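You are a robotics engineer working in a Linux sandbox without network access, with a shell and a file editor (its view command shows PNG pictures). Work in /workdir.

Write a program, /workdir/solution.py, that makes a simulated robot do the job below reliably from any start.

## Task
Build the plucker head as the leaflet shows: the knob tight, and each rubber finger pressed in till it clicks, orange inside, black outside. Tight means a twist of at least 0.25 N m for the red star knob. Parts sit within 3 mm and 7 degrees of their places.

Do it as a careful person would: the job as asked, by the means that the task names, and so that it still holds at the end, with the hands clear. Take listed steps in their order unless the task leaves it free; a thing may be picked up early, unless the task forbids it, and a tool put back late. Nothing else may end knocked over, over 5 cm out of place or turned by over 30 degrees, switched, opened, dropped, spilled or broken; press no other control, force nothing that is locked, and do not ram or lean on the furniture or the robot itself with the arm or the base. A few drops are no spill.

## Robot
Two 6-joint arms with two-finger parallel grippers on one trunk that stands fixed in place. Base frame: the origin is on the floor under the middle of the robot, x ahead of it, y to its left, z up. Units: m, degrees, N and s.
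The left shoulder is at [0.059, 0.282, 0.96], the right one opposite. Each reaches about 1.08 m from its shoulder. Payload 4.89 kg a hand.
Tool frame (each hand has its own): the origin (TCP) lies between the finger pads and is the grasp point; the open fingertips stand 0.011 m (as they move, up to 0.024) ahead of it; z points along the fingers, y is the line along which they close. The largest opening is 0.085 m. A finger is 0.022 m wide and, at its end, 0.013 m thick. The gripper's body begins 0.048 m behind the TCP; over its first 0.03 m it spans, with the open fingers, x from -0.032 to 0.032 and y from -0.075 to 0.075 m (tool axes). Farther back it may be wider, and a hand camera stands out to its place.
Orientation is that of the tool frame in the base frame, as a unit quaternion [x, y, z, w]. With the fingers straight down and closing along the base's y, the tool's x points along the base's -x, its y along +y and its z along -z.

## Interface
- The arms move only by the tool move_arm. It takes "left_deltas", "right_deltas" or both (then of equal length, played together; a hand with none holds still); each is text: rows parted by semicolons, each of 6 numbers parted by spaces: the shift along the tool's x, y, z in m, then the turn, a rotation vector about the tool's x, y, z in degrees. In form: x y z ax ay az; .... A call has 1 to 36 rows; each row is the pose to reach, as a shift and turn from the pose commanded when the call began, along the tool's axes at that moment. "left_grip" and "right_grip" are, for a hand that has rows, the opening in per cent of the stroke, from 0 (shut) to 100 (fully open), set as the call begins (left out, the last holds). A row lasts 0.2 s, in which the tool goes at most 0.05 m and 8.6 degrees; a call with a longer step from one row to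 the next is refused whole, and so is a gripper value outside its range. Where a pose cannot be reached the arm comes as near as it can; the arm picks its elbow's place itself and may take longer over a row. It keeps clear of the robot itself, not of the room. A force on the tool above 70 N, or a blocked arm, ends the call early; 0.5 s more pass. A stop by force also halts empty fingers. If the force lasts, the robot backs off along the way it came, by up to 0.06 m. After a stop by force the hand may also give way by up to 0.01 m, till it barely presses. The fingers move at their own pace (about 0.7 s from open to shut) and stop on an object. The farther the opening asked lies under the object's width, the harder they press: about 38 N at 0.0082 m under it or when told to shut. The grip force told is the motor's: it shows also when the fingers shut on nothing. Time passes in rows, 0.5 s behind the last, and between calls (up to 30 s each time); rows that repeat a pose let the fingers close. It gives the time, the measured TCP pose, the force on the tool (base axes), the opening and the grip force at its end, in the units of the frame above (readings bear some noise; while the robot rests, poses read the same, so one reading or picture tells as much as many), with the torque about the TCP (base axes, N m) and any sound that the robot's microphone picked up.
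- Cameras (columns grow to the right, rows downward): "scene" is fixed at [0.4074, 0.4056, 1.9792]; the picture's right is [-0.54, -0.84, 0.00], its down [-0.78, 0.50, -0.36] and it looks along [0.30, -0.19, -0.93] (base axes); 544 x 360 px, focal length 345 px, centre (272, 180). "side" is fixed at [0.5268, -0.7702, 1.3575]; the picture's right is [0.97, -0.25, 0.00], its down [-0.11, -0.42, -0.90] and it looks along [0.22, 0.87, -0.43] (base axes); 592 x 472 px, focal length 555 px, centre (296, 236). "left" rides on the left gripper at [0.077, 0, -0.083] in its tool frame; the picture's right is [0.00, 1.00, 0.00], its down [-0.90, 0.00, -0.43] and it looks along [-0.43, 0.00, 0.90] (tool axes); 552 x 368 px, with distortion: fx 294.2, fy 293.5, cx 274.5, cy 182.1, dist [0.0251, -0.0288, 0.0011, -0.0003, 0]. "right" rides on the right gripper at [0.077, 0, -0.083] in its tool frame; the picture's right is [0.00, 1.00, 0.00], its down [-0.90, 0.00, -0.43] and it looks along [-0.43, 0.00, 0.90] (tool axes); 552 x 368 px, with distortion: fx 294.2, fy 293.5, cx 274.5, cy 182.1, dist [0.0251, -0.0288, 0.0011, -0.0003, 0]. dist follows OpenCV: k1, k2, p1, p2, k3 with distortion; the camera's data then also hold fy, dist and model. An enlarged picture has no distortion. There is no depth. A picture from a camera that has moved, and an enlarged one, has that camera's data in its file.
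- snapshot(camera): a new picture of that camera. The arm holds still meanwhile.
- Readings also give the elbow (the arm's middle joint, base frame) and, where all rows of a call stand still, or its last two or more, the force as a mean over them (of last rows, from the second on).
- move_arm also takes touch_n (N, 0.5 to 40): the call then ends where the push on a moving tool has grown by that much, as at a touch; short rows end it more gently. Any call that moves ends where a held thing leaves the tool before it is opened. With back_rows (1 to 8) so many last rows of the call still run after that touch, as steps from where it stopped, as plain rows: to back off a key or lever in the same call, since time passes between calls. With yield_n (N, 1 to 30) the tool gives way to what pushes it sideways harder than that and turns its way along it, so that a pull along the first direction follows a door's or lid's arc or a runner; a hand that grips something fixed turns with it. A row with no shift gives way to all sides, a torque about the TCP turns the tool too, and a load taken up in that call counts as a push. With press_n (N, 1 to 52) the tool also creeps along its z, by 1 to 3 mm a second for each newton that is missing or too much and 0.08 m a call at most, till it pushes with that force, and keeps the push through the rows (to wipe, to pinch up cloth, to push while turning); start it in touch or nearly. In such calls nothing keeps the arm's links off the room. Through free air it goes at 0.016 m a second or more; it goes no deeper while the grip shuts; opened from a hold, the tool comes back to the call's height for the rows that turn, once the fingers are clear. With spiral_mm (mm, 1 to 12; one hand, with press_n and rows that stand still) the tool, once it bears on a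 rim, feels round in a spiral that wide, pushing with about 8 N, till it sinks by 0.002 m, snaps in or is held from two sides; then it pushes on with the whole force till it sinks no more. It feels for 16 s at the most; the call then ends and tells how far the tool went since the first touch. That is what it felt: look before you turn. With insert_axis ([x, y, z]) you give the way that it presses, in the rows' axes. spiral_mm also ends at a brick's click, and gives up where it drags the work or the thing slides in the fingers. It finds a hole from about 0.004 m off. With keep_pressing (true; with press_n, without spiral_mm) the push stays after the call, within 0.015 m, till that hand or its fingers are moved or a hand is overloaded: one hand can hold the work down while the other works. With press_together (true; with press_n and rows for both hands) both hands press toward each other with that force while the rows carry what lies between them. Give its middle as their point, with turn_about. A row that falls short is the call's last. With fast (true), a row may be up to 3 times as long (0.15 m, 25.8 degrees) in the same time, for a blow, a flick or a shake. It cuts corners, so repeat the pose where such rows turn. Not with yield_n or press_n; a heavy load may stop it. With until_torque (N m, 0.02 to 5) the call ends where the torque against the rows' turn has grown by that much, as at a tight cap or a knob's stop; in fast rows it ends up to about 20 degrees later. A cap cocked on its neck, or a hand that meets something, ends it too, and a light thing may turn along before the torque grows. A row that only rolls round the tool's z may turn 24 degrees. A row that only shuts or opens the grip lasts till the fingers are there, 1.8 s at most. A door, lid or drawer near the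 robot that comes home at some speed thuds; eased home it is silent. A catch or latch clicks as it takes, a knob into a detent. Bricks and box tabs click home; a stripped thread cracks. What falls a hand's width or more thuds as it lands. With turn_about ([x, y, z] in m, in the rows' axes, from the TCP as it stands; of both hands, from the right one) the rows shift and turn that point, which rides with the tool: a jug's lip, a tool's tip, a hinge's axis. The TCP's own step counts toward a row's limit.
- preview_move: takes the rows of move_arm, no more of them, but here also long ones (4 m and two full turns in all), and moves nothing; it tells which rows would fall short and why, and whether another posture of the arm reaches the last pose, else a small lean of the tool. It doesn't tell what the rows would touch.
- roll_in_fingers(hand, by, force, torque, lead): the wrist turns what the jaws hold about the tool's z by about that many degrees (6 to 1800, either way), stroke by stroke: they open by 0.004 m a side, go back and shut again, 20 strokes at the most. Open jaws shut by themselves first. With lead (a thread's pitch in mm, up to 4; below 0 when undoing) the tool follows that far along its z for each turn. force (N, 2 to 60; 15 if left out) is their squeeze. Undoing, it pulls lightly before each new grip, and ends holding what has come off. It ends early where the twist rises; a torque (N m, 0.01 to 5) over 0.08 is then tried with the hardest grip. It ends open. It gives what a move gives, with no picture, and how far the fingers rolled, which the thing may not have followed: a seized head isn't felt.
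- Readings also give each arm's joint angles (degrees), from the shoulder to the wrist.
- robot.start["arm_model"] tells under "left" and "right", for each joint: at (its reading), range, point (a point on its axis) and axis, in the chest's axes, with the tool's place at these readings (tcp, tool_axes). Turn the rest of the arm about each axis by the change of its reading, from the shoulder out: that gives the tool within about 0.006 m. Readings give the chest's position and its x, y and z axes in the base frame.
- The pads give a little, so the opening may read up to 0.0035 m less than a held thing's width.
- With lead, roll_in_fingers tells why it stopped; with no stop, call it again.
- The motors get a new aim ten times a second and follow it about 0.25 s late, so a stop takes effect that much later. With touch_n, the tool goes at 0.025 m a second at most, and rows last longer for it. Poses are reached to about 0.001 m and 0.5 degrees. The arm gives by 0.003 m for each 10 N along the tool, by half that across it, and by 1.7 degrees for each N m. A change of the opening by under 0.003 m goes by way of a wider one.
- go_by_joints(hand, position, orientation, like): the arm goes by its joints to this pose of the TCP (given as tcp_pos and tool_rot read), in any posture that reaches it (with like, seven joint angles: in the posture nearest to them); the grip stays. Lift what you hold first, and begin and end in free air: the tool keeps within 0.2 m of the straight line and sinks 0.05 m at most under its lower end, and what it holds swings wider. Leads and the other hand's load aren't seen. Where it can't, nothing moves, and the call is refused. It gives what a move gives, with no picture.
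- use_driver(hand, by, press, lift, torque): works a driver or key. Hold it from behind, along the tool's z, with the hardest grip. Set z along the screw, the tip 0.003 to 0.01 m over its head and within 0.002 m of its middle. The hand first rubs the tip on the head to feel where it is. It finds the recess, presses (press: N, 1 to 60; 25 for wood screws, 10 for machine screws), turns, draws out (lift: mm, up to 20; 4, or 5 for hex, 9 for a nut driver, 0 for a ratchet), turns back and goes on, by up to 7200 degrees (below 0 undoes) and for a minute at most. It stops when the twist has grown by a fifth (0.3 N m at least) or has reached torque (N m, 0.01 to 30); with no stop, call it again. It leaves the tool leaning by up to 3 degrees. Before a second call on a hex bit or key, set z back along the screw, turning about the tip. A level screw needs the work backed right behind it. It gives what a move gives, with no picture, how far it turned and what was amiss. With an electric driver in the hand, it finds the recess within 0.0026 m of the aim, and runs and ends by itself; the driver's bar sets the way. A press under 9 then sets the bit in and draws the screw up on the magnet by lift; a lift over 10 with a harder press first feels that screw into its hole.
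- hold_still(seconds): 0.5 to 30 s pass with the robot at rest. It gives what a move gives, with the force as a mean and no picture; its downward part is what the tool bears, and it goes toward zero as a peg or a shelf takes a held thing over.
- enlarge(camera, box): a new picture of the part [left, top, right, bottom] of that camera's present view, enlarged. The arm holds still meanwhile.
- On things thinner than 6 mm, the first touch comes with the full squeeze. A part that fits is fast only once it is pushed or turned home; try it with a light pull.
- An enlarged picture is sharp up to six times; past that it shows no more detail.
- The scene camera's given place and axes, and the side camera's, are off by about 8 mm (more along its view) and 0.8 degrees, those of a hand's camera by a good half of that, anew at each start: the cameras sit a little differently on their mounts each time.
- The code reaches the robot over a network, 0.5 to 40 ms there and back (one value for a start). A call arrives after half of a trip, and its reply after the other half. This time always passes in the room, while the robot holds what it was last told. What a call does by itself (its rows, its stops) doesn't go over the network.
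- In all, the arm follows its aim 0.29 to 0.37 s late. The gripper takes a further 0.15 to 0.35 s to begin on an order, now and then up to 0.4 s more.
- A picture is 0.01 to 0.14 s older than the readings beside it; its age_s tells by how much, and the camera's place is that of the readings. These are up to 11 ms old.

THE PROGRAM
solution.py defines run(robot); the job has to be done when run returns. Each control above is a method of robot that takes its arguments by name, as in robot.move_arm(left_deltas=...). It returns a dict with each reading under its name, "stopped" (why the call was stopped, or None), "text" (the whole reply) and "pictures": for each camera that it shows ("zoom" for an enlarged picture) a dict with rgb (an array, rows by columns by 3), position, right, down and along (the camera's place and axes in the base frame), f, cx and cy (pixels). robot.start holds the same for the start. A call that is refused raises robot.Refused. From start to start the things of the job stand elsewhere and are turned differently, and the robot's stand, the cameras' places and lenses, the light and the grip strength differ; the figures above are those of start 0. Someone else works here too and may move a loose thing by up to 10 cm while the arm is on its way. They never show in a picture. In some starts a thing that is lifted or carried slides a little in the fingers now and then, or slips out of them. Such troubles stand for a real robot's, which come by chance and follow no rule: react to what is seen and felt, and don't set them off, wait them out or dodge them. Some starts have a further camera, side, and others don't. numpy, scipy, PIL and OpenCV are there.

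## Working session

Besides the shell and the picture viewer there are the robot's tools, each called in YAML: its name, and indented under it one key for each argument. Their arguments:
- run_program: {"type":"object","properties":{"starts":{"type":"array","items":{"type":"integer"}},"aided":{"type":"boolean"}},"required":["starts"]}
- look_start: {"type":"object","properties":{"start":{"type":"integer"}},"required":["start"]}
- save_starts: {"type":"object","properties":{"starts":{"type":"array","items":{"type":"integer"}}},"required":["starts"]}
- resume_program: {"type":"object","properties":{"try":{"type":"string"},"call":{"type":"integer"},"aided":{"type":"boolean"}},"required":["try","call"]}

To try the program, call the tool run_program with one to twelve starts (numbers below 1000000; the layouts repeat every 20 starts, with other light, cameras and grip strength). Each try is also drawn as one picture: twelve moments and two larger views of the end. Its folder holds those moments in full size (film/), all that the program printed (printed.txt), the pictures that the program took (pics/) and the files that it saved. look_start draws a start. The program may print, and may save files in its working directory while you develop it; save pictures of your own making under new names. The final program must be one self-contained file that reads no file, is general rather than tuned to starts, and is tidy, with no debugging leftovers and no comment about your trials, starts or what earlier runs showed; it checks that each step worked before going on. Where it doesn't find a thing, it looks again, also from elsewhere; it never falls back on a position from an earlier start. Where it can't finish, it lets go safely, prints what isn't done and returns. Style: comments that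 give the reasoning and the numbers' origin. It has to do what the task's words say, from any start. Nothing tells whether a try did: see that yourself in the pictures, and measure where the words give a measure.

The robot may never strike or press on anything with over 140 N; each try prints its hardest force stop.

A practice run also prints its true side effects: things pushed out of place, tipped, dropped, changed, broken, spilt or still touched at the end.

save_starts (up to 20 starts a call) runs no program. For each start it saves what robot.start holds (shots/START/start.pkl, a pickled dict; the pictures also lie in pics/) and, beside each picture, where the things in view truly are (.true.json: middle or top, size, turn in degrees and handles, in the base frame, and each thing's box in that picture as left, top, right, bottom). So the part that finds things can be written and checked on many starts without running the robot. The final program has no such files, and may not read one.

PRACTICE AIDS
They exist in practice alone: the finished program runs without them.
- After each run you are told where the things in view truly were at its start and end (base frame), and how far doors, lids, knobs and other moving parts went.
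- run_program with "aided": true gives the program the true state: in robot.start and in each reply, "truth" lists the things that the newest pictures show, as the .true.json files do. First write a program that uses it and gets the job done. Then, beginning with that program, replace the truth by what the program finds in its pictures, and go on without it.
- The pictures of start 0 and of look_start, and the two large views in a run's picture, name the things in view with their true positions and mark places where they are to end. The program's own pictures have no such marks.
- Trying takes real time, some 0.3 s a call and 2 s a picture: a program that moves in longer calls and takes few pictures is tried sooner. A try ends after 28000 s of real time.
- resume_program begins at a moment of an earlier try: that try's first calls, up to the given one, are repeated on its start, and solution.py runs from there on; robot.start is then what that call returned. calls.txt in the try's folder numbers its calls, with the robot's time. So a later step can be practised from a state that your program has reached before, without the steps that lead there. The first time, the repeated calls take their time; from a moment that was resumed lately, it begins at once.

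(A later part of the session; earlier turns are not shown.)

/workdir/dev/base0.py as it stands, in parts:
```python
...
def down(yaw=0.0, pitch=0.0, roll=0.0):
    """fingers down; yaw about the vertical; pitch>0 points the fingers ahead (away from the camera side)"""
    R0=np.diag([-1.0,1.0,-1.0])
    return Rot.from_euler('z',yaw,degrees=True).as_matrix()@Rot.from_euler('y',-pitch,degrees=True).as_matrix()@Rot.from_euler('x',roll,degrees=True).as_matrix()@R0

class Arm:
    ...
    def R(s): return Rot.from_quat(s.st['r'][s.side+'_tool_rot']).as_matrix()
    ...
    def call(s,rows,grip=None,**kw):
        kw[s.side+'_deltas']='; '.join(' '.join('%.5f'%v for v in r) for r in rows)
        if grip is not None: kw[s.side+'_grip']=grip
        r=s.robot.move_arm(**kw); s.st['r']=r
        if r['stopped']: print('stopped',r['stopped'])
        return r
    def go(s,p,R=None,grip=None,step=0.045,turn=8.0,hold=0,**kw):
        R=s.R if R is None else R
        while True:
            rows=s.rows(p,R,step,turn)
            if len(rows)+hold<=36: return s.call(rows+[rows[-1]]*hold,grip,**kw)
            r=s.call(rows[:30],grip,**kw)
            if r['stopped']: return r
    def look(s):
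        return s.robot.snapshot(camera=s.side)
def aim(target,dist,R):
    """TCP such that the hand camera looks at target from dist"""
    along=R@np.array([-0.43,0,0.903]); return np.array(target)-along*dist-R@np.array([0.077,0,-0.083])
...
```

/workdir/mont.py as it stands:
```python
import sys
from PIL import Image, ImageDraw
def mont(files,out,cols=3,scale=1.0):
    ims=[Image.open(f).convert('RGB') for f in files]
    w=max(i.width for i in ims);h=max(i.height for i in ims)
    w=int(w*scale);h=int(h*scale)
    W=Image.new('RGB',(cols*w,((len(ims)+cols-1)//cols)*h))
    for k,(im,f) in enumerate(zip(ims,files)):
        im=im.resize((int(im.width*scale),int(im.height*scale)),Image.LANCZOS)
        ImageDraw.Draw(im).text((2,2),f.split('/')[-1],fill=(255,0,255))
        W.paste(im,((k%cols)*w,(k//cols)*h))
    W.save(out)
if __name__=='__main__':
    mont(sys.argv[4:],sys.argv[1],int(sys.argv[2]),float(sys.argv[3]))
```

run_program:
  starts: [1]
  aided: true

```text
start 1: the program ran to its end; ended at 56 s after 50 calls; force stops 0; side effects: none; picture: runs/005_start1/film.png
truly, at the start (base frame, m): plucker hub middle [0.73, 0.073, 0.891], turned -93.0 degrees; blue seal ring middle [0.687, 0.46, 0.85], turned -90.0 degrees; white finger plate middle [0.832, 0.375, 0.859], turned -70.0 degrees; brass washer middle [0.628, 0.368, 0.844], turned -127.0 degrees; red star knob middle [0.653, 0.226, 0.853], turned -38.0 degrees; black rubber finger middle [0.858, -0.017, 0.888], turned 137.0 degrees; black rubber finger middle [0.637, -0.243, 0.888], turned -113.0 degrees; black rubber finger middle [0.642, -0.347, 0.888], turned -161.0 degrees; black rubber finger middle [0.785, -0.369, 0.888], turned -24.0 degrees; black rubber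 finger middle [0.762, -0.31, 0.894], turned -90.0 degrees; black rubber finger middle [0.632, -0.079, 0.888], turned 79.0 degrees; black rubber finger middle [0.824, -0.19, 0.894], turned -90.0 degrees; black rubber finger middle [0.709, -0.076, 0.888], turned 6.0 degrees; orange rubber finger middle [0.835, -0.386, 0.888], turned -86.0 degrees; orange rubber finger middle [0.772, -0.075, 0.888], turned -137.0 degrees; orange rubber finger middle [0.762, -0.25, 0.894], turned -90.0 degrees
truly, at the end (base frame, m): plucker hub middle [0.73, 0.073, 0.891], turned -93.0 degrees; blue seal ring middle [0.687, 0.46, 0.85], turned -90.0 degrees; white finger plate middle [0.832, 0.375, 0.859], turned -70.0 degrees; brass washer middle [0.628, 0.368, 0.844], turned -127.0 degrees; red star knob middle [0.653, 0.226, 0.853], turned -38.0 degrees; black rubber finger middle [0.858, -0.017, 0.888], turned 137.0 degrees; black rubber finger middle [0.637, -0.243, 0.888], turned -113.0 degrees; black rubber finger middle [0.642, -0.347, 0.888], turned -161.0 degrees; black rubber finger middle [0.785, -0.369, 0.888], turned -24.0 degrees; black rubber finger middle [0.762, -0.31, 0.894], turned -90.0 degrees; black rubber finger middle [0.632, -0.079, 0.888], turned 79.0 degrees; black rubber finger middle [0.824, -0.19, 0.894], turned -90.0 degrees; black rubber finger middle [0.709, -0.076, 0.888], turned 6.0 degrees; orange rubber finger middle [0.835, -0.386, 0.888], turned -86.0 degrees; orange rubber finger middle [0.772, -0.075, 0.888], turned -137.0 degrees; orange rubber finger middle [0.762, -0.25, 0.894], turned -90.0 degrees
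(np.float64(0.6915703781358349), np.float64(6.919168114041867))
[-0.0015  0.      0.0016] [-7.0, 34.7, 0.0, 64.6, 99.4, 90.0, -6.9]
(np.float64(0.7269071740897438), np.float64(-70.45944659130409))
[ 0.0027  0.0001 -0.0007] [-9.2, 41.0, 0.0, 53.7, 91.5, 80.7, 70.7]
(np.float64(0.7291119644301709), np.float64(83.80889556886726))
[-0.0012  0.0011 -0.0001] [-4.0, 41.2, 0.0, 53.9, 93.9, 100.0, -83.9]
(np.float64(0.48176945192732656), np.float64(8.0893547598942))
[-0.0006 -0.0008 -0.0019] [-9.4, 19.0, 0.0, 108.2, 156.9, 84.8, -8.3]
(np.float64(0.8518560407446938), np.float64(5.545666857965284))
[-0.0103 -0.0029 -0.0097] [-5.9, 60.4, 0.0, 6.6, 52.4, 91.6, -5.6]
(np.float64(0.6241469028132393), np.float64(-49.70638684585997))
[-0.0032  0.0032 -0.0007] [1.1, 31.9, 0.0, 81.3, 126.0, 105.3, 49.6]
(np.float64(0.6065340797230956), np.float64(69.92789604376503))
[ 0.0025 -0.0016  0.0001] [-20.7, 23.5, 0.0, 83.7, 114.1, 71.4, -69.6]
(np.float64(0.8148071292947633), np.float64(-14.205826480008637))
[ 0.0003  0.0009 -0.0034] [15.0, 60.6, 0.0, 10.9, 52.2, 84.8, 14.1]
(np.float64(0.6219294214800248), np.float64(31.425845726583603))
[ 0.0008 -0.0015  0.    ] [13.2, 23.8, 0.0, 80.9, 113.6, 84.6, -31.5]
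(np.float64(0.5832697684603562), np.float64(78.747226570816))
[0.0006 0.0004 0.0001] [-0.3, 23.6, 0.0, 88.9, 118.2, 60.4, -79.0]
(np.float64(0.45587409643822474), np.float64(-20.7510122445101))
[-0.0002 -0.0012  0.0006] [26.5, 18.6, 0.0, 112.0, 167.3, 106.9, 20.9]
(np.float64(0.6870221948702998), np.float64(-68.7776040676568))
[0.0005 0.0012 0.0011] [24.0, 33.1, 0.0, 65.2, 101.5, 99.3, 68.4]
[-0.0017  0.0059 -0.0006] [47.7, 32.7, 0.0, 109.1, 185.7, 127.1, 32.2]
0.085 0.1
0.0511 0.1
0.0345 0.2
0.0171 0.1
0.0 25.8
```

```bash
cd /workdir; python3 mont.py pics/m.png 4 0.8 $(ls runs/005_start1/pics/*.png | grep -v 000_ | tail -n 16); ls runs/005_start1/pics/*.png | xargs -n1 basename | tr '\n' ' '
```

```text
000_left.png 000_right.png 000_scene.png 000_side.png 002_left.png 003_zoom.png 006_left.png 007_zoom.png 010_left.png 011_zoom.png 013_left.png 014_zoom.png 017_left.png 018_zoom.png 020_left.png 021_zoom.png 024_left.png 025_zoom.png 026_zoom.png 027_zoom.png 028_zoom.png 031_zoom.png 034_zoom.png 036_zoom.png 039_zoom.png 041_zoom.png 045_zoom.png 046_zoom.png 049_left.png 052_left.png 054_left.png 056_left.png 059_left.png 
```

View /workdir/pics/m.png

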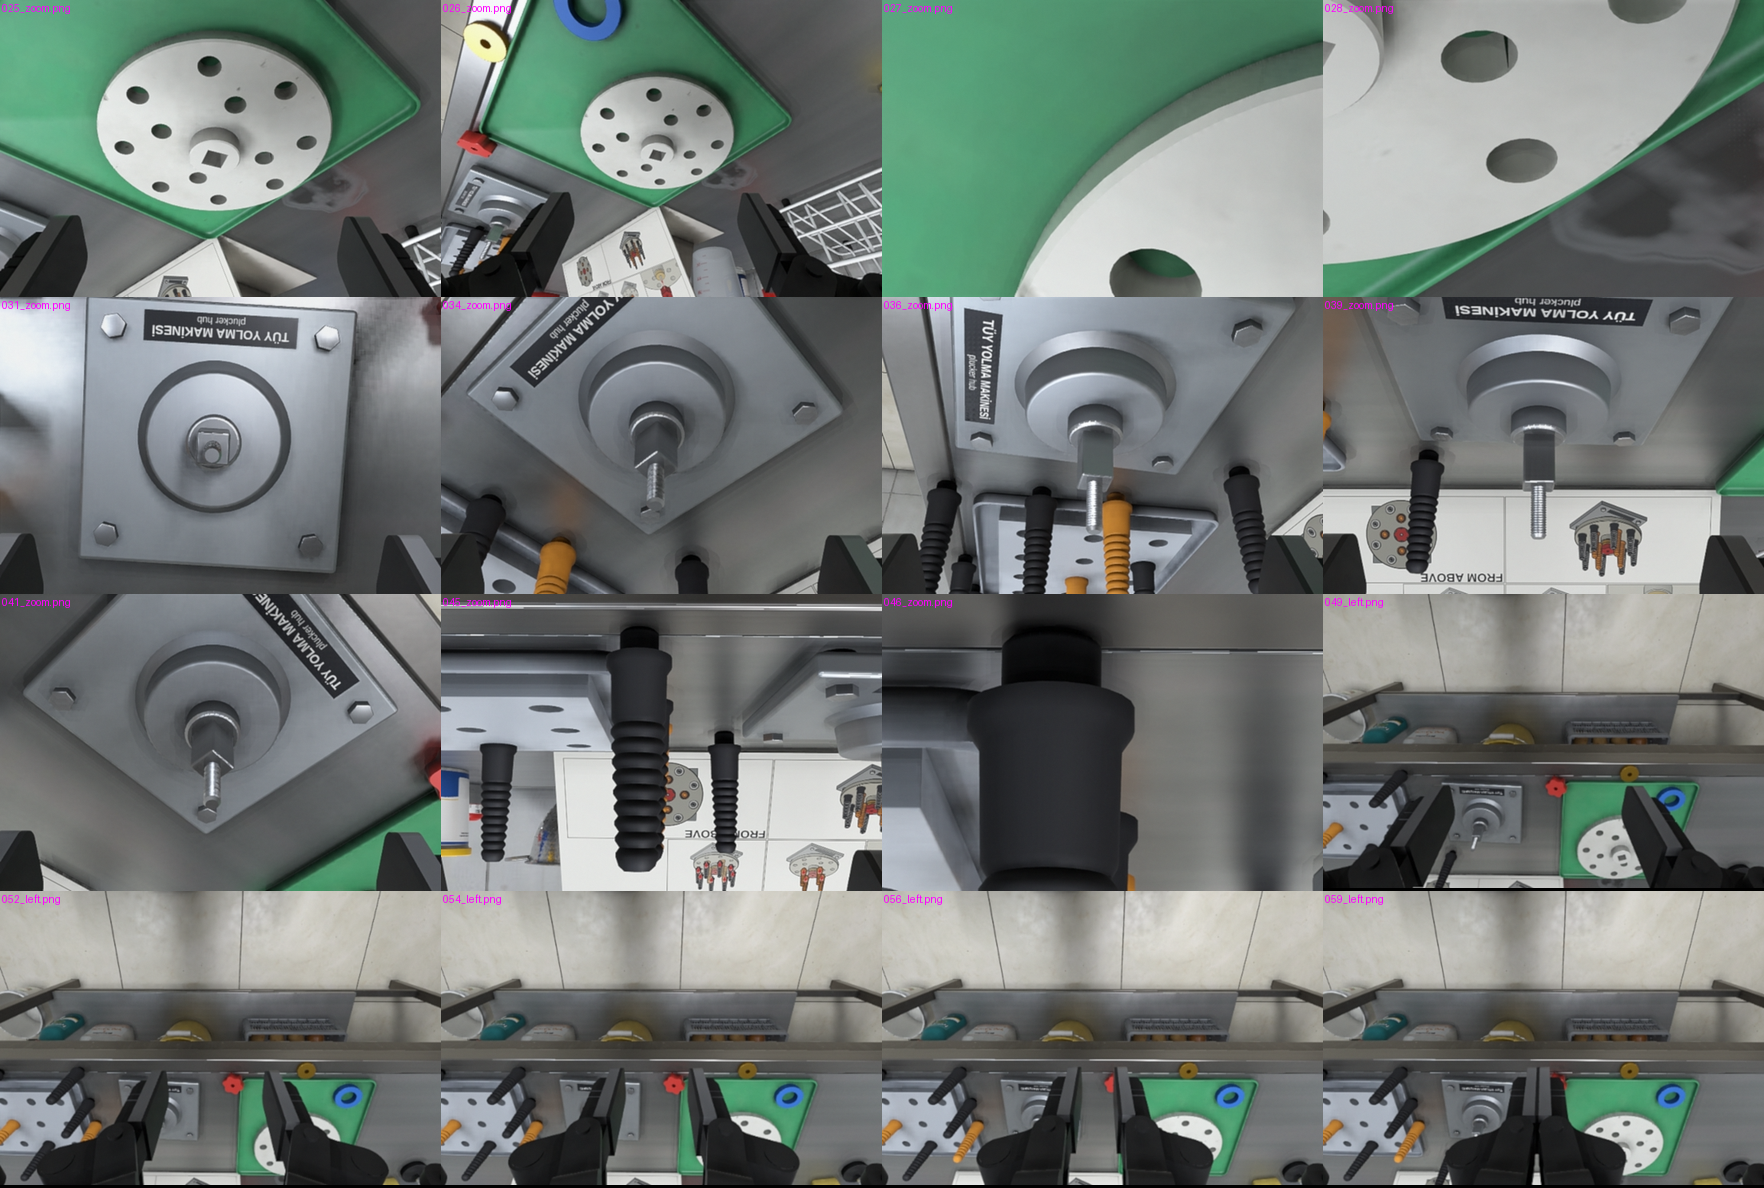

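```bash
cd /workdir/dev; cat > vis0.py <<'EOF'
import numpy as np, cv2, json, glob
from scipy.spatial.transform import Rotation as Rot
from PIL import Image
def load(path):
    d=json.load(open(path.replace('.png','.json')));d['rgb']=np.array(Image.open(path).convert('RGB'));return d
def rv(v): return cv2.Rodrigues(np.asarray(v,float))[0]
class View:
    def __init__(s,pic,mount=None):
        s.rgb=pic['rgb'].astype(np.float32);s.h,s.w=s.rgb.shape[:2]
        A=np.array([pic['right'],pic['down'],pic['along']],float).T
        u,_,vt=np.linalg.svd(A);s.R0=u@vt;s.p0=np.array(pic['position'],float)
        s.f=np.array([pic['f'],pic.get('fy',pic['f'])]);s.c=np.array([pic['cx'],pic['cy']],float)
        s.dist=pic.get('dist');s.set(np.zeros(6) if mount is None else mount)
        s.grey=s.rgb.mean(2)
    def set(s,m):
        s.R=s.R0@rv(m[3:]);s.p=s.p0+s.R0@m[:3]
    def project(s,P):
        Q=(np.asarray(P)-s.p)@s.R;xy=Q[...,:2]/Q[...,2:]
        if s.dist is not None:
            k1,k2,p1,p2,k3=s.dist;x,y=xy[...,0],xy[...,1];r=x*x+y*y;k=1+r*(k1+r*k2)
            xy=np.stack([x*k+2*p1*x*y+p2*(r+2*x*x),y*k+p1*(r+2*y*y)+2*p2*x*y],-1)
        return xy*s.f+s.c
    def rays(s,uv):
        xy=(np.asarray(uv,float)-s.c)/s.f
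        if s.dist is not None:
            xy=cv2.undistortPoints(xy.reshape(-1,1,2),np.eye(3),np.array(s.dist,float)).reshape(xy.shape)
        d=np.concatenate([xy,np.ones(xy.shape[:-1]+(1,))],-1)@s.R.T
        return d/np.linalg.norm(d,axis=-1,keepdims=True)
    def onz(s,uv,z):
        d=s.rays(uv);return s.p+d*((z-s.p[2])/d[...,2:])
def sample(img,uv):
    return cv2.remap(img,uv[...,0].astype(np.float32),uv[...,1].astype(np.float32),cv2.INTER_LINEAR,borderMode=cv2.BORDER_REPLICATE)
def circle(c,r,n=24,a0=0):
    a=a0+np.arange(n)*2*np.pi/n;N=np.stack([np.cos(a),np.sin(a),0*a],1)
    return np.asarray(c)+r*N,N
def edges(v,img,P,N,rng,pol):
    uv=v.project(P);T=np.cross([0,0,1.],N) if N.ndim==2 else None
    t=v.project(P+1e-4*T)-uv;n=np.stack([t[:,1],-t[:,0]],1);n/=np.linalg.norm(n,axis=1,keepdims=True)
    n*=np.sign(((v.project(P+1e-4*N)-uv)*n).sum(1))[:,None]
    s=np.arange(-rng-1.5,rng+1.51,0.5)
    pr=sample(img,uv[:,None]+n[:,None]*s[None,:,None])
    g=(pr[:,4:]+pr[:,3:-1]-pr[:,1:-3]-pr[:,:-4])/2;s=s[2:-2]
    g=np.abs(g) if pol==0 else g*pol
    k=np.argmax(g[:,1:-1],1)+1;i=np.arange(len(k));a,b,c=g[i,k-1],g[i,k],g[i,k+1]
    ok=(b>=a)&(b>=c)&(b>4)&(uv[:,0]>rng)&(uv[:,0]<v.w-rng)&(uv[:,1]>rng)&(uv[:,1]<v.h-rng)
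    d=s[k]+0.25*(a-c)/np.minimum(a-2*b+c,-1e-6)
    return uv+n*d[:,None],n,ok
EOF
cat > cal1.py <<'EOF'
from vis0 import *
from scipy.optimize import least_squares
import sys
D='/workdir/runs/005_start1/pics/'
def model(x,g):
    P=[];N=[]
    for r,n,a0 in ((g[0],4,0),(g[1],8,np.pi/8)):
        for k in range(n):
            a=x[3]+a0+k*2*np.pi/n+(g[3] if n==8 else 0)
            p,nn=circle(x[:3]+[r*np.cos(a),r*np.sin(a),0],g[2],16);P.append(p);N.append(nn)
    return np.vstack(P),np.vstack(N)
for name,files in (('zoom',[f'{k:03d}_zoom.png' for k in (3,7,11,14,18,21,25)]),('raw',[f'{k:03d}_left.png' for k in (2,6,10,13,17,20,24)])):
  for off in (0,-0.5):
    V=[View(load(D+f)) for f in files]
    for v in V: v.c+=off
    z=np.r_[0.832,0.375,0.857,np.radians(-70),0.046,0.078,0.008,0,np.zeros(6)]
    z[8:]=[0.004,-0.002,0,0,0,0] if 0 else 0
    for rng in (14,12,10,8,6,4,3,2,2):
        rng=max(2,rng*V[0].f[0]/440)
        P,N=model(z[:4],z[4:8]);M=[]
        for v in V: v.set(z[8:]);M.append(edges(v,v.grey,P,N,rng,1))
        def res(z):
            P,N=model(z[:4],z[4:8]);o=[]
            for v,(q,n,ok) in zip(V,M): v.set(z[8:]);o.append(((v.project(P)-q)*n).sum(1)[ok])
            return np.concatenate(o)
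        r=least_squares(res,z,loss='cauchy',f_scale=rng/6,x_scale=1e-3);z=r.x
    print(name,off,np.round(z[:3]*1e3,2),np.degrees(z[3]).round(2),np.round(z[4:7]*1e3,2),np.degrees(z[7]).round(2),np.round(z[8:11]*1e3,2),np.degrees(z[11:]).round(3),np.median(abs(r.fun)).round(3),len(r.fun))
    if name=='zoom' and off==0: np.save('cal1.npy',z)
z=np.load('cal1.npy')
for f in ('025_zoom','026_zoom','027_zoom','028_zoom','024_left'):
    v=View(load(D+f+'.png'),z[8:]);P,N=model(z[:4],z[4:8]);q,n,ok=edges(v,v.grey,P,N,3,1);d=((q-v.project(P))*n).sum(1)
    r=least_squares(lambda t:(n@t-d)[ok],[0,0],loss='cauchy',f_scale=0.3);print(f,v.f,v.c,r.x.round(2),ok.sum())
EOF
python3 cal1.py
```

```text
zoom 0 [831.91 374.95 857.86] -69.92 [45.81 76.68  8.24] -0.01 [ 1.91 -0.8   1.31] [ 0.06   0.076 -0.346] 0.153 1337
zoom -0.5 [831.91 374.95 857.87] -69.92 [45.79 76.65  8.24] -0.01 [ 1.9  -0.8   1.41] [ 0.122  0.016 -0.341] 0.154 1337
raw 0 [831.93 374.96 857.79] -69.87 [45.73 76.54  8.13] -0.01 [ 1.8  -0.56  1.73] [ 0.113  0.131 -0.388] 0.117 1338
raw -0.5 [831.93 374.96 857.8 ] -69.88 [45.72 76.52  8.13] -0.01 [ 1.79 -0.57  1.82] [ 0.205  0.04  -0.381] 0.118 1338
025_zoom [443.1 443.1] [273.4 184.2] [-0.33 -0.03] 192
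026_zoom [288.8 288.8] [274.  184.8] [-0.39 -0.22] 192
027_zoom [1773.3 1773.3] [747.5 617.8] [-1.01  0.14] 9
028_zoom [1768.5 1768.5] [-32.9  15.3] [0.73 1.66] 42
024_left [294.2 293.5] [274.5 182.1] [-0.37 -0.08] 192
```

```bash
cd /workdir/dev; sed -i "s/s.c=np.array(\[pic\['cx'\],pic\['cy'\]\],float)/s.c=np.array([pic['cx'],pic['cy']],float)-0.5/" vis0.py; cat > meas.py <<'EOF'
from vis0 import *
m=np.r_[np.array([1.9,-0.8,1.41])*1e-3,np.radians([0.122,0.016,-0.341])]
def plane(v,o,e1,e2,a,b,res,grid=0.01):
    A=np.arange(a[0],a[1],res);B=np.arange(b[1],b[0],-res)
    P=np.asarray(o)+A[None,:,None]*np.asarray(e1)+B[:,None,None]*np.asarray(e2)
    uv=v.project(P).astype(np.float32)
    im=cv2.remap(v.rgb,uv[...,0],uv[...,1],cv2.INTER_CUBIC).clip(0,255)
    im=(255*(im/255)**0.7).astype(np.uint8).copy()
    for t in np.arange(np.ceil(a[0]/grid),a[1]/grid):
        x=int(round((t*grid-a[0])/res));cv2.line(im,(x,0),(x,8),(255,0,0));cv2.putText(im,'%d'%round(t*grid*1e3),(x-8,20),0,0.35,(255,0,0))
        for u in np.arange(np.ceil(b[0]/grid),b[1]/grid):
            y=int(round((b[1]-u*grid)/res));cv2.circle(im,(x,y),1,(255,0,0),-1)
    for t in np.arange(np.ceil(b[0]/grid),b[1]/grid):
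        y=int(round((b[1]-t*grid)/res));cv2.putText(im,'%d'%round(t*grid*1e3),(0,y+3),0,0.35,(255,0,0))
    return im
def side(v,c,a,b,res):
    d=np.array(c)-v.p;d[2]=0;d/=np.linalg.norm(d)
    return plane(v,c,[d[1],-d[0],0],[0,0,1],a,b,res)
def hcat(ims):
    h=max(i.shape[0] for i in ims);return np.hstack([np.pad(i,((0,h-i.shape[0]),(0,4),(0,0))) for i in ims])
if __name__=='__main__':
    D='/workdir/runs/005_start1/pics/'
    ims=[side(View(load(D+'039_zoom.png'),m),[0.73,0.073,0.84],(-0.05,0.05),(-0.01,0.11),0.00015),
     side(View(load(D+'045_zoom.png'),m),[0.632,-0.079,0.84],(-0.025,0.025),(-0.01,0.11),0.00015)]
    y=np.radians(-93);e1=[np.cos(y),np.sin(y),0];e2=[-np.sin(y),np.cos(y),0]
    ims.append(plane(View(load(D+'031_zoom.png'),m),[0.73,0.073,0.852],e1,e2,(-0.09,0.09),(-0.09,0.09),0.00025))
    Image.fromarray(hcat(ims)).save('../pics/m.png')
EOF
python3 meas.py
```

```text
(no output)
```

View /workdir/pics/m.png

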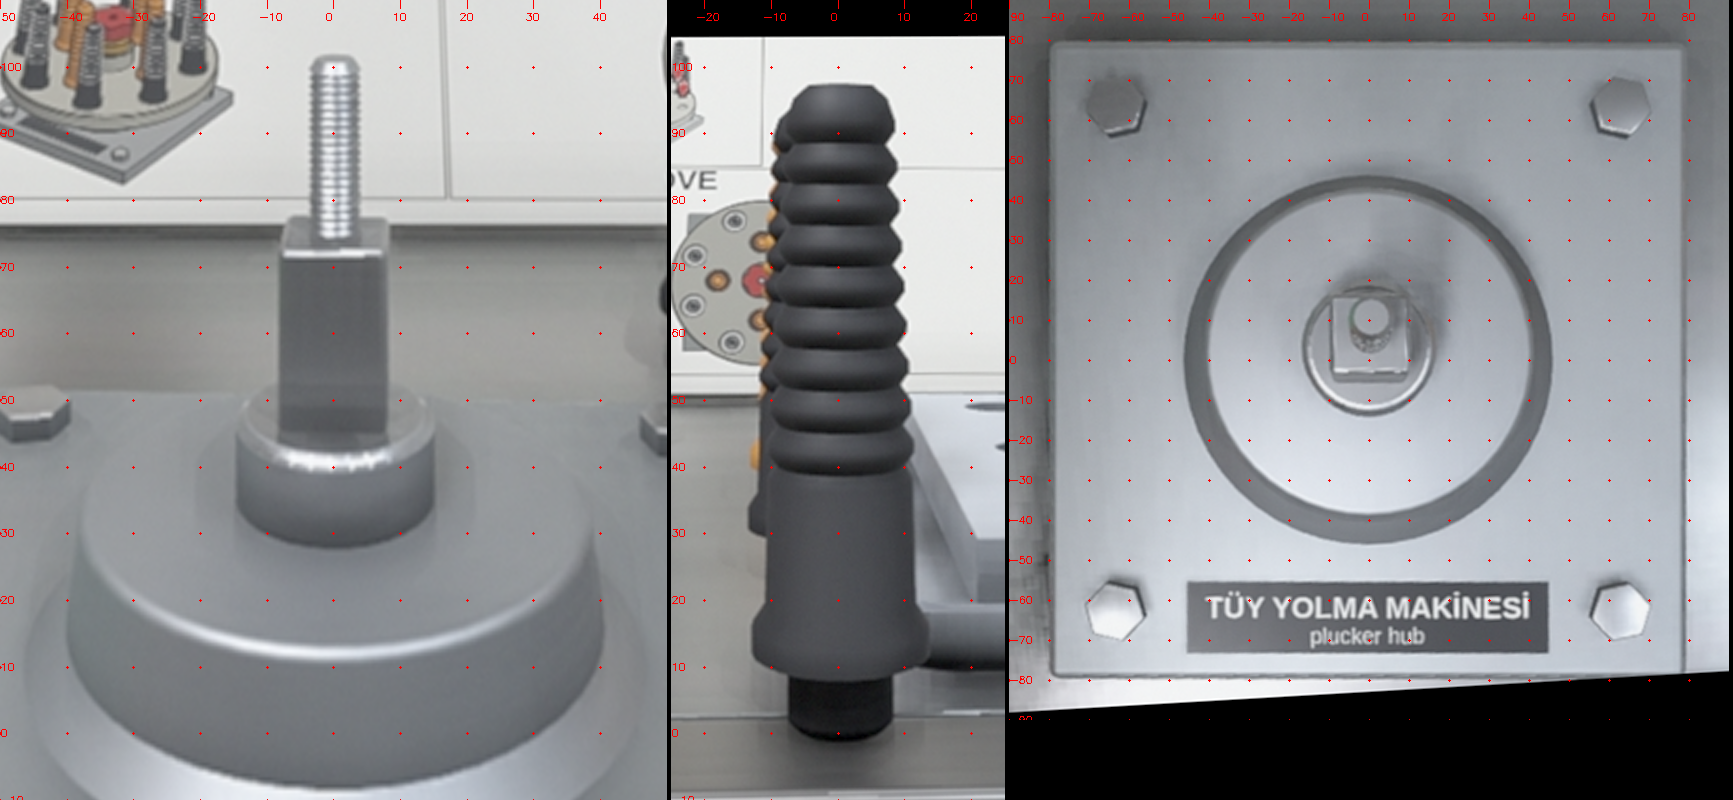

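```bash
cd /workdir/dev; cat >> base0.py <<'EOF'

def say(a,tag):
    r=a.st['r'];s=a.side
    w=Rot.from_matrix(a.R@np.diag([-1.,1,-1])).as_euler('xyz',degrees=True)
    print(tag,r['time_s'],a.p,np.round(w,1),'F',r[s+'_wrist_force'],'T',r[s+'_torque'],'o',r[s+'_opening'],r[s+'_grip_force'],[l for l in r['text'].split('\n') if l.split(':')[0].split('_')[0] not in ('left','right','time','chest position','chest axes') and 'joints allow' not in l])
def fine(a,p,R,n=3,grip=None,tag=None):
    for k in range(n):
        a.go(p,R,hold=1,grip=grip)
        e=np.linalg.norm(a.p-p);ea=np.degrees(Rot.from_matrix(a.R.T@R).magnitude())
        if tag: print(tag,k,np.round((a.p-p)*1e3,1),round(ea,2))
        if e<0.00025 and ea<0.2: break
def grip(a,g):
    return a.call([np.zeros(6)],grip=g)
EOF
cat > ex3.py <<'EOF'
def run(robot):
    st={'r':robot.start};L=Arm(robot,'left',st);Rr=Arm(robot,'right',st)
    H=np.array([0.73,0.0733]);Ro=down(55,35)
    Rr.go(aim([*H,0.92],0.36,Ro),Ro)
    def obs(): robot.enlarge(camera='right',box=[206,120,346,213])
    def pick(xy,z,R,g):
        L.go([*xy,0.98],R,grip=g);fine(L,[*xy,z+0.03],R,tag='fine');L.go([*xy,z],R,step=0.01,touch_n=8);say(L,'down')
        grip(L,0);say(L,'shut');L.go([*xy,1.02],R);say(L,'up');robot.hold_still(seconds=1);L.look()
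    R=down(0)
    pick([0.687,0.46],0.867,R,85)
    L.go([*H,1.02],R);fine(L,[*H,0.97],R,tag='fine');L.go([*H,0.89],R,step=0.01,touch_n=5);say(L,'ring down');obs();L.look()
    grip(L,80);L.go([*H,1.02],R);obs()
    R=down(20.08)
    pick([0.8319,0.37495],0.884,R,75)
    R=down(-3)
    L.go([*H,1.02],R);fine(L,[*H,0.975],R,tag='fine');L.look();obs();L.go([*H,0.92],R,step=0.005,touch_n=8);say(L,'plate down');obs();L.look()
    grip(L,80);L.go([*H,1.02],R);obs()
    R=down(0)
    pick([0.628,0.368],0.865,R,65)
    L.go([*H,1.02],R);fine(L,[*H,0.972],R,tag='fine');L.look();obs();L.go([*H,0.935],R,step=0.005,touch_n=5);say(L,'washer down');obs();L.look()
    grip(L,70);L.go([*H,1.02],R);obs()
    R=down(-8)
    pick([0.653,0.226],0.868,R,70)
    robot.enlarge(camera='left',box=[206,180,346,273])
    L.go([*H,1.02],R);fine(L,[*H,0.972],R,tag='fine');L.look();obs()
EOF
cat base0.py ex3.py > ../solution.py
```

```text
(no output)
```

run_program:
  starts: [1]
  aided: true

```text
start 1: the program ran to its end; ended at 87 s after 78 calls; force stops 0; side effects: plucker knob is still touched; picture: runs/006_start1/film.png
truly, at the start (base frame, m): plucker hub middle [0.73, 0.073, 0.891], turned -93.0 degrees; blue seal ring middle [0.687, 0.46, 0.85], turned -90.0 degrees; white finger plate middle [0.832, 0.375, 0.859], turned -70.0 degrees; brass washer middle [0.628, 0.368, 0.844], turned -127.0 degrees; red star knob middle [0.653, 0.226, 0.853], turned -38.0 degrees; black rubber finger middle [0.858, -0.017, 0.888], turned 137.0 degrees; black rubber finger middle [0.637, -0.243, 0.888], turned -113.0 degrees; black rubber finger middle [0.642, -0.347, 0.888], turned -161.0 degrees; black rubber finger middle [0.785, -0.369, 0.888], turned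 -24.0 degrees; black rubber finger middle [0.762, -0.31, 0.894], turned -90.0 degrees; black rubber finger middle [0.632, -0.079, 0.888], turned 79.0 degrees; black rubber finger middle [0.824, -0.19, 0.894], turned -90.0 degrees; black rubber finger middle [0.709, -0.076, 0.888], turned 6.0 degrees; orange rubber finger middle [0.835, -0.386, 0.888], turned -86.0 degrees; orange rubber finger middle [0.772, -0.075, 0.888], turned -137.0 degrees; orange rubber finger middle [0.762, -0.25, 0.894], turned -90.0 degrees
truly, at the end (base frame, m): plucker hub middle [0.73, 0.073, 0.891], turned -93.0 degrees; blue seal ring middle [0.73, 0.073, 0.882], turned -88.0 degrees; white finger plate middle [0.73, 0.073, 0.904], turned -93.0 degrees; brass washer middle [0.769, 0.071, 0.914], turned -51.0 degrees; red star knob middle [0.73, 0.073, 0.95], turned -45.0 degrees; black rubber finger middle [0.858, -0.017, 0.888], turned 137.0 degrees; black rubber finger middle [0.637, -0.243, 0.888], turned -113.0 degrees; black rubber finger middle [0.642, -0.347, 0.888], turned -161.0 degrees; black rubber finger middle [0.785, -0.369, 0.888], turned -24.0 degrees; black rubber finger middle [0.762, -0.31, 0.894], turned -90.0 degrees; black rubber finger middle [0.632, -0.079, 0.888], turned 79.0 degrees; black rubber finger middle [0.824, -0.19, 0.894], turned -90.0 degrees; black rubber finger middle [0.709, -0.076, 0.888], turned 6.0 degrees; orange rubber finger middle [0.835, -0.386, 0.888], turned -86.0 degrees; orange rubber finger middle [0.772, -0.075, 0.888], turned -137.0 degrees; orange rubber finger middle [0.762, -0.25, 0.894], turned -90.0 degrees
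8 (left hand): the force on the tool changed by as much as was asked; the commanded pose now lies on the row's line, as far along as the tool got"]
fine 0 [ 1.5 -1.9 -0.6] 0.6
fine 1 [ 1.1 -0.   0.7] 0.19
fine 2 [ 0.   0.5 -0.1] 0.52
down 33.4 [0.832  0.3752 0.8831] [-0.3 -0.2 20. ] F [0.5, 0.3, -0.5] T [-0.03, 0.0, -0.03] o 0.0641 0.1 []
shut 35.4 [0.832  0.3751 0.8831] [-0.2 -0.2 20. ] F [-0.4, -0.9, 1.4] T [0.07, 0.06, 0.04] o 0.042 34.6 []
up 36.8 [0.8311 0.3754 1.0173] [ 0.   0.1 20. ] F [-0.5, 0.3, -4.2] T [0.01, -0.01, 0.04] o 0.042 34.3 []
fine 0 [ 0.5 -3.2  0.3] 0.16
fine 1 [0.1 0.1 0.7] 0.16
fine 2 [0.6 1.2 0.5] 0.51
stopped stopped in row 12 (left hand): the force on the tool changed by as much as was asked; the commanded pose now lies on the row's line, as far along as the tool got
plate down 46.7 [0.7304 0.0731 0.9276] [-0.2 -0.1 -3. ] F [-0.4, 0.0, -2.6] T [0.0, -0.01, 0.02] o 0.042 33.9 ["stopped in row 12 (left hand): the force on the tool changed by as much as was asked; the commanded pose now lies on the row's line, as far along as the tool got"]
fine 0 [-2.3  3.3  1.2] 0.43
fine 1 [-0.3 -0.6 -0.3] 0.28
fine 2 [-0.3 -0.5 -0.3] 0.28
down 56.4 [0.6266 0.3677 0.8648] [-0.3  0.5  0.5] F [-0.6, -0.8, 0.8] T [0.01, 0.0, -0.01] o 0.0552 0.0 []
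shut 57.6 [0.6266 0.3676 0.8649] [-0.3  0.5  0.5] F [-0.7, 0.4, 2.5] T [-0.01, 0.01, 0.01] o 0.0356 34.8 []
up 59.0 [0.6253 0.3671 1.0193] [0.2 0.1 0. ] F [-0.2, 0.4, -0.4] T [-0.01, -0.01, 0.01] o 0.0356 34.7 []
fine 0 [ 0.3 -2.   2.3] 0.16
fine 1 [1.1 1.1 0.1] 0.16
fine 2 [0.  0.3 0.6] 0.51
stopped stopped in row 3 (left hand): the force on the tool changed by as much as was asked; the commanded pose now lies on the row's line, as far along as the tool got
washer down 68.7 [0.7312 0.0724 0.9662] [0.5 0.2 0. ] F [-0.1, -0.2, 0.5] T [0.01, 0.0, 0.04] o 0.0356 34.8 ["stopped in row 3 (left hand): the force on the tool changed by as much as was asked; the commanded pose now lies on the row's line, as far along as the tool got"]
fine 0 [ 0.3  0.7 -0.1] 0.18
fine 1 [-0.1  0.7  1.1] 0.18
fine 2 [-0.2 -0.5  0. ] 0.56
down 77.8 [0.6528 0.2253 0.8703] [ 0.2  0.1 -8. ] F [-2.5, 0.2, 6.1] T [0.24, 0.02, 0.04] o 0.0604 1.3 []
shut 79.5 [0.6532 0.2255 0.8736] [ 0.6 -0.1 -8.1] F [-0.3, 2.0, 13.2] T [0.31, 0.03, 0.0] o 0.044 34.5 []
up 80.9 [0.6551 0.2282 1.0164] [-0.5  0.3 -8.1] F [-0.2, 1.4, -0.5] T [0.0, 0.0, 0.02] o 0.044 34.6 []
fine 0 [-1.7  1.9  2.5] 0.39
fine 1 [-0.1 -1.2 -3.1] 0.56
fine 2 [-0.2 -0.5 -0.2] 0.37
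```

```bash
cd /workdir; python3 mont.py pics/m.png 4 0.8 $(ls runs/006_start1/pics/*.png | grep -v 000_ ); tail -1 runs/006_start1/calls.txt
```

```text
78 87.1 s enlarge
```

View /workdir/pics/m.png

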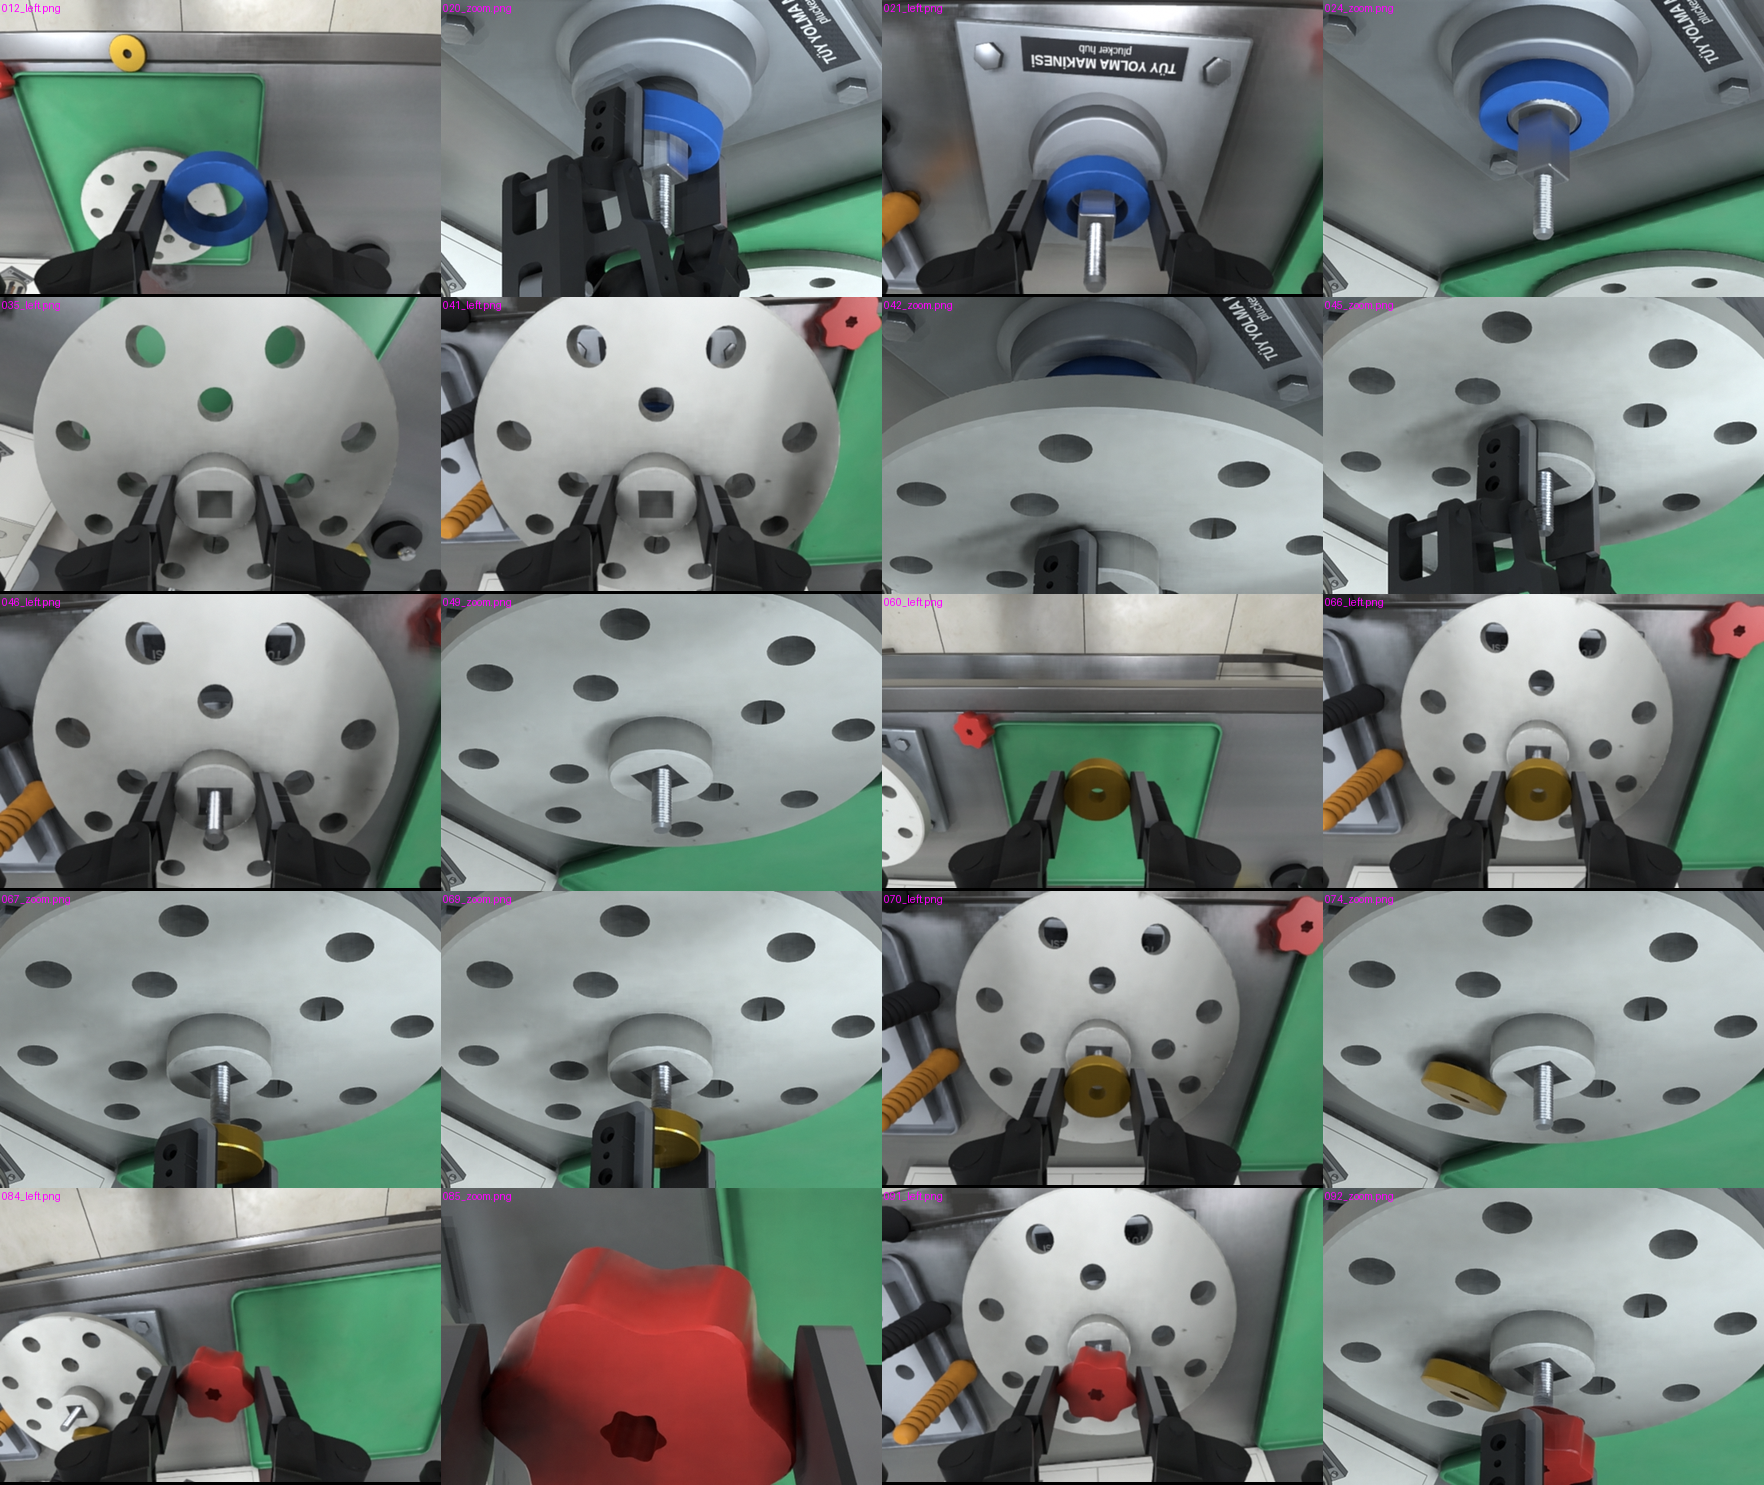

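```bash
cd /workdir/dev; head -9 ../runs/006_start1/printed.txt | cut -c1-200; cat > ex4.py <<'EOF'
def run(robot):
    st={'r':robot.start};L=Arm(robot,'left',st);Rr=Arm(robot,'right',st)
    R=down(0);L.go([0.73,0.07,1.02],R)
    cp=L.p.copy();cR=L.R.copy();log=[]
    def mv(tag,d,n=1,hold=0,**kw):
        nonlocal cp
        d=np.array(d,float)
        L.call([np.r_[cR.T@d*(k+1)/n,0,0,0] for k in range(n)]+[np.r_[cR.T@d,0,0,0]]*hold,**kw);cp=cp+d
        w=Rot.from_matrix(L.R@np.diag([-1.,1,-1])).as_euler('xyz',degrees=True)
        log.append(f"{tag} {d*1e3} t {st['r']['time_s']} {np.round((L.p-cp)*1e3,1)} {np.round(w,1)} {st['r']['left_joint angles']}")
    for k in range(3): mv('still',[0,0,0])
    robot.hold_still(seconds=2);mv('still',[0,0,0])
    for k in range(5): mv('x',[0.0003,0,0])
    for k in range(5): mv('x',[-0.0003,0,0])
    for k in range(5): mv('y',[0,0.0003,0])
    for k in range(5): mv('y',[0,-0.0003,0])
    for k in range(4): mv('z',[0,0,-0.003])
    for k in range(4): mv('z',[0,0,0.003])
    for k in range(3): mv('z',[0,0,-0.02],2); mv('z',[0,0,0.02],2)
    for k in range(2): mv('zh',[0,0,-0.02],2,4); mv('zh',[0,0,0.02],2,4)
    for k in range(2): mv('zt',[0,0,-0.02],4,touch_n=10); mv('zt',[0,0,0.02],4,touch_n=10)
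    open('log.txt','w').write('\n'.join(log))
EOF
cat base0.py ex4.py > ../solution.py
```

```text
fine 0 [-0.8 -1.7  0.7] 0.0
fine 1 [-0.1  0.4  0. ] 0.0
fine 2 [-0.5 -0.7 -1. ] 0.0
down 9.8 [0.6852 0.4615 0.8667] [0.1 0.  0. ] F [-0.1, -1.7, 2.2] T [0.1, 0.01, -0.03] o 0.0724 0.3 []
shut 11.8 [0.6853 0.4612 0.8665] [ 0.5 -0.   0.1] F [-0.2, 0.0, -0.2] T [0.02, 0.05, 0.01] o 0.0538 34.9 []
up 13.2 [0.6865 0.4614 1.0209] [-0.5 -0.1  0.1] F [0.9, -0.1, -0.8] T [-0.03, 0.04, 0.05] o 0.0538 34.9 []
fine 0 [-1.5  0.5 -0.6] 0.28
fine 1 [ 0.2 -0.7 -1. ] 0.5
fine 2 [ 0.4 -0.5  1. ] 0.26
```

run_program:
  starts: [1]

```text
start 1: the program ran to its end; ended at 49 s after 48 calls; force stops 0; side effects: none; picture: runs/007_start1/film.png
truly, at the start (base frame, m): plucker hub middle [0.73, 0.073, 0.891], turned -93.0 degrees; blue seal ring middle [0.687, 0.46, 0.85], turned -90.0 degrees; white finger plate middle [0.832, 0.375, 0.859], turned -70.0 degrees; brass washer middle [0.628, 0.368, 0.844], turned -127.0 degrees; red star knob middle [0.653, 0.226, 0.853], turned -38.0 degrees; black rubber finger middle [0.858, -0.017, 0.888], turned 137.0 degrees; black rubber finger middle [0.637, -0.243, 0.888], turned -113.0 degrees; black rubber finger middle [0.642, -0.347, 0.888], turned -161.0 degrees; black rubber finger middle [0.785, -0.369, 0.888], turned -24.0 degrees; black rubber finger middle [0.762, -0.31, 0.894], turned -90.0 degrees; black rubber finger middle [0.632, -0.079, 0.888], turned 79.0 degrees; black rubber finger middle [0.824, -0.19, 0.894], turned -90.0 degrees; black rubber finger middle [0.709, -0.076, 0.888], turned 6.0 degrees; orange rubber finger middle [0.835, -0.386, 0.888], turned -86.0 degrees; orange rubber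 finger middle [0.772, -0.075, 0.888], turned -137.0 degrees; orange rubber finger middle [0.762, -0.25, 0.894], turned -90.0 degrees
truly, at the end (base frame, m): plucker hub middle [0.73, 0.073, 0.891], turned -93.0 degrees; blue seal ring middle [0.687, 0.46, 0.85], turned -90.0 degrees; white finger plate middle [0.832, 0.375, 0.859], turned -70.0 degrees; brass washer middle [0.628, 0.368, 0.844], turned -127.0 degrees; red star knob middle [0.653, 0.226, 0.853], turned -38.0 degrees; black rubber finger middle [0.858, -0.017, 0.888], turned 137.0 degrees; black rubber finger middle [0.637, -0.243, 0.888], turned -113.0 degrees; black rubber finger middle [0.642, -0.347, 0.888], turned -161.0 degrees; black rubber finger middle [0.785, -0.369, 0.888], turned -24.0 degrees; black rubber finger middle [0.762, -0.31, 0.894], turned -90.0 degrees; black rubber finger middle [0.632, -0.079, 0.888], turned 79.0 degrees; black rubber finger middle [0.824, -0.19, 0.894], turned -90.0 degrees; black rubber finger middle [0.709, -0.076, 0.888], turned 6.0 degrees; orange rubber finger middle [0.835, -0.386, 0.888], turned -86.0 degrees; orange rubber finger middle [0.772, -0.075, 0.888], turned -137.0 degrees; orange rubber finger middle [0.762, -0.25, 0.894], turned -90.0 degrees
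```

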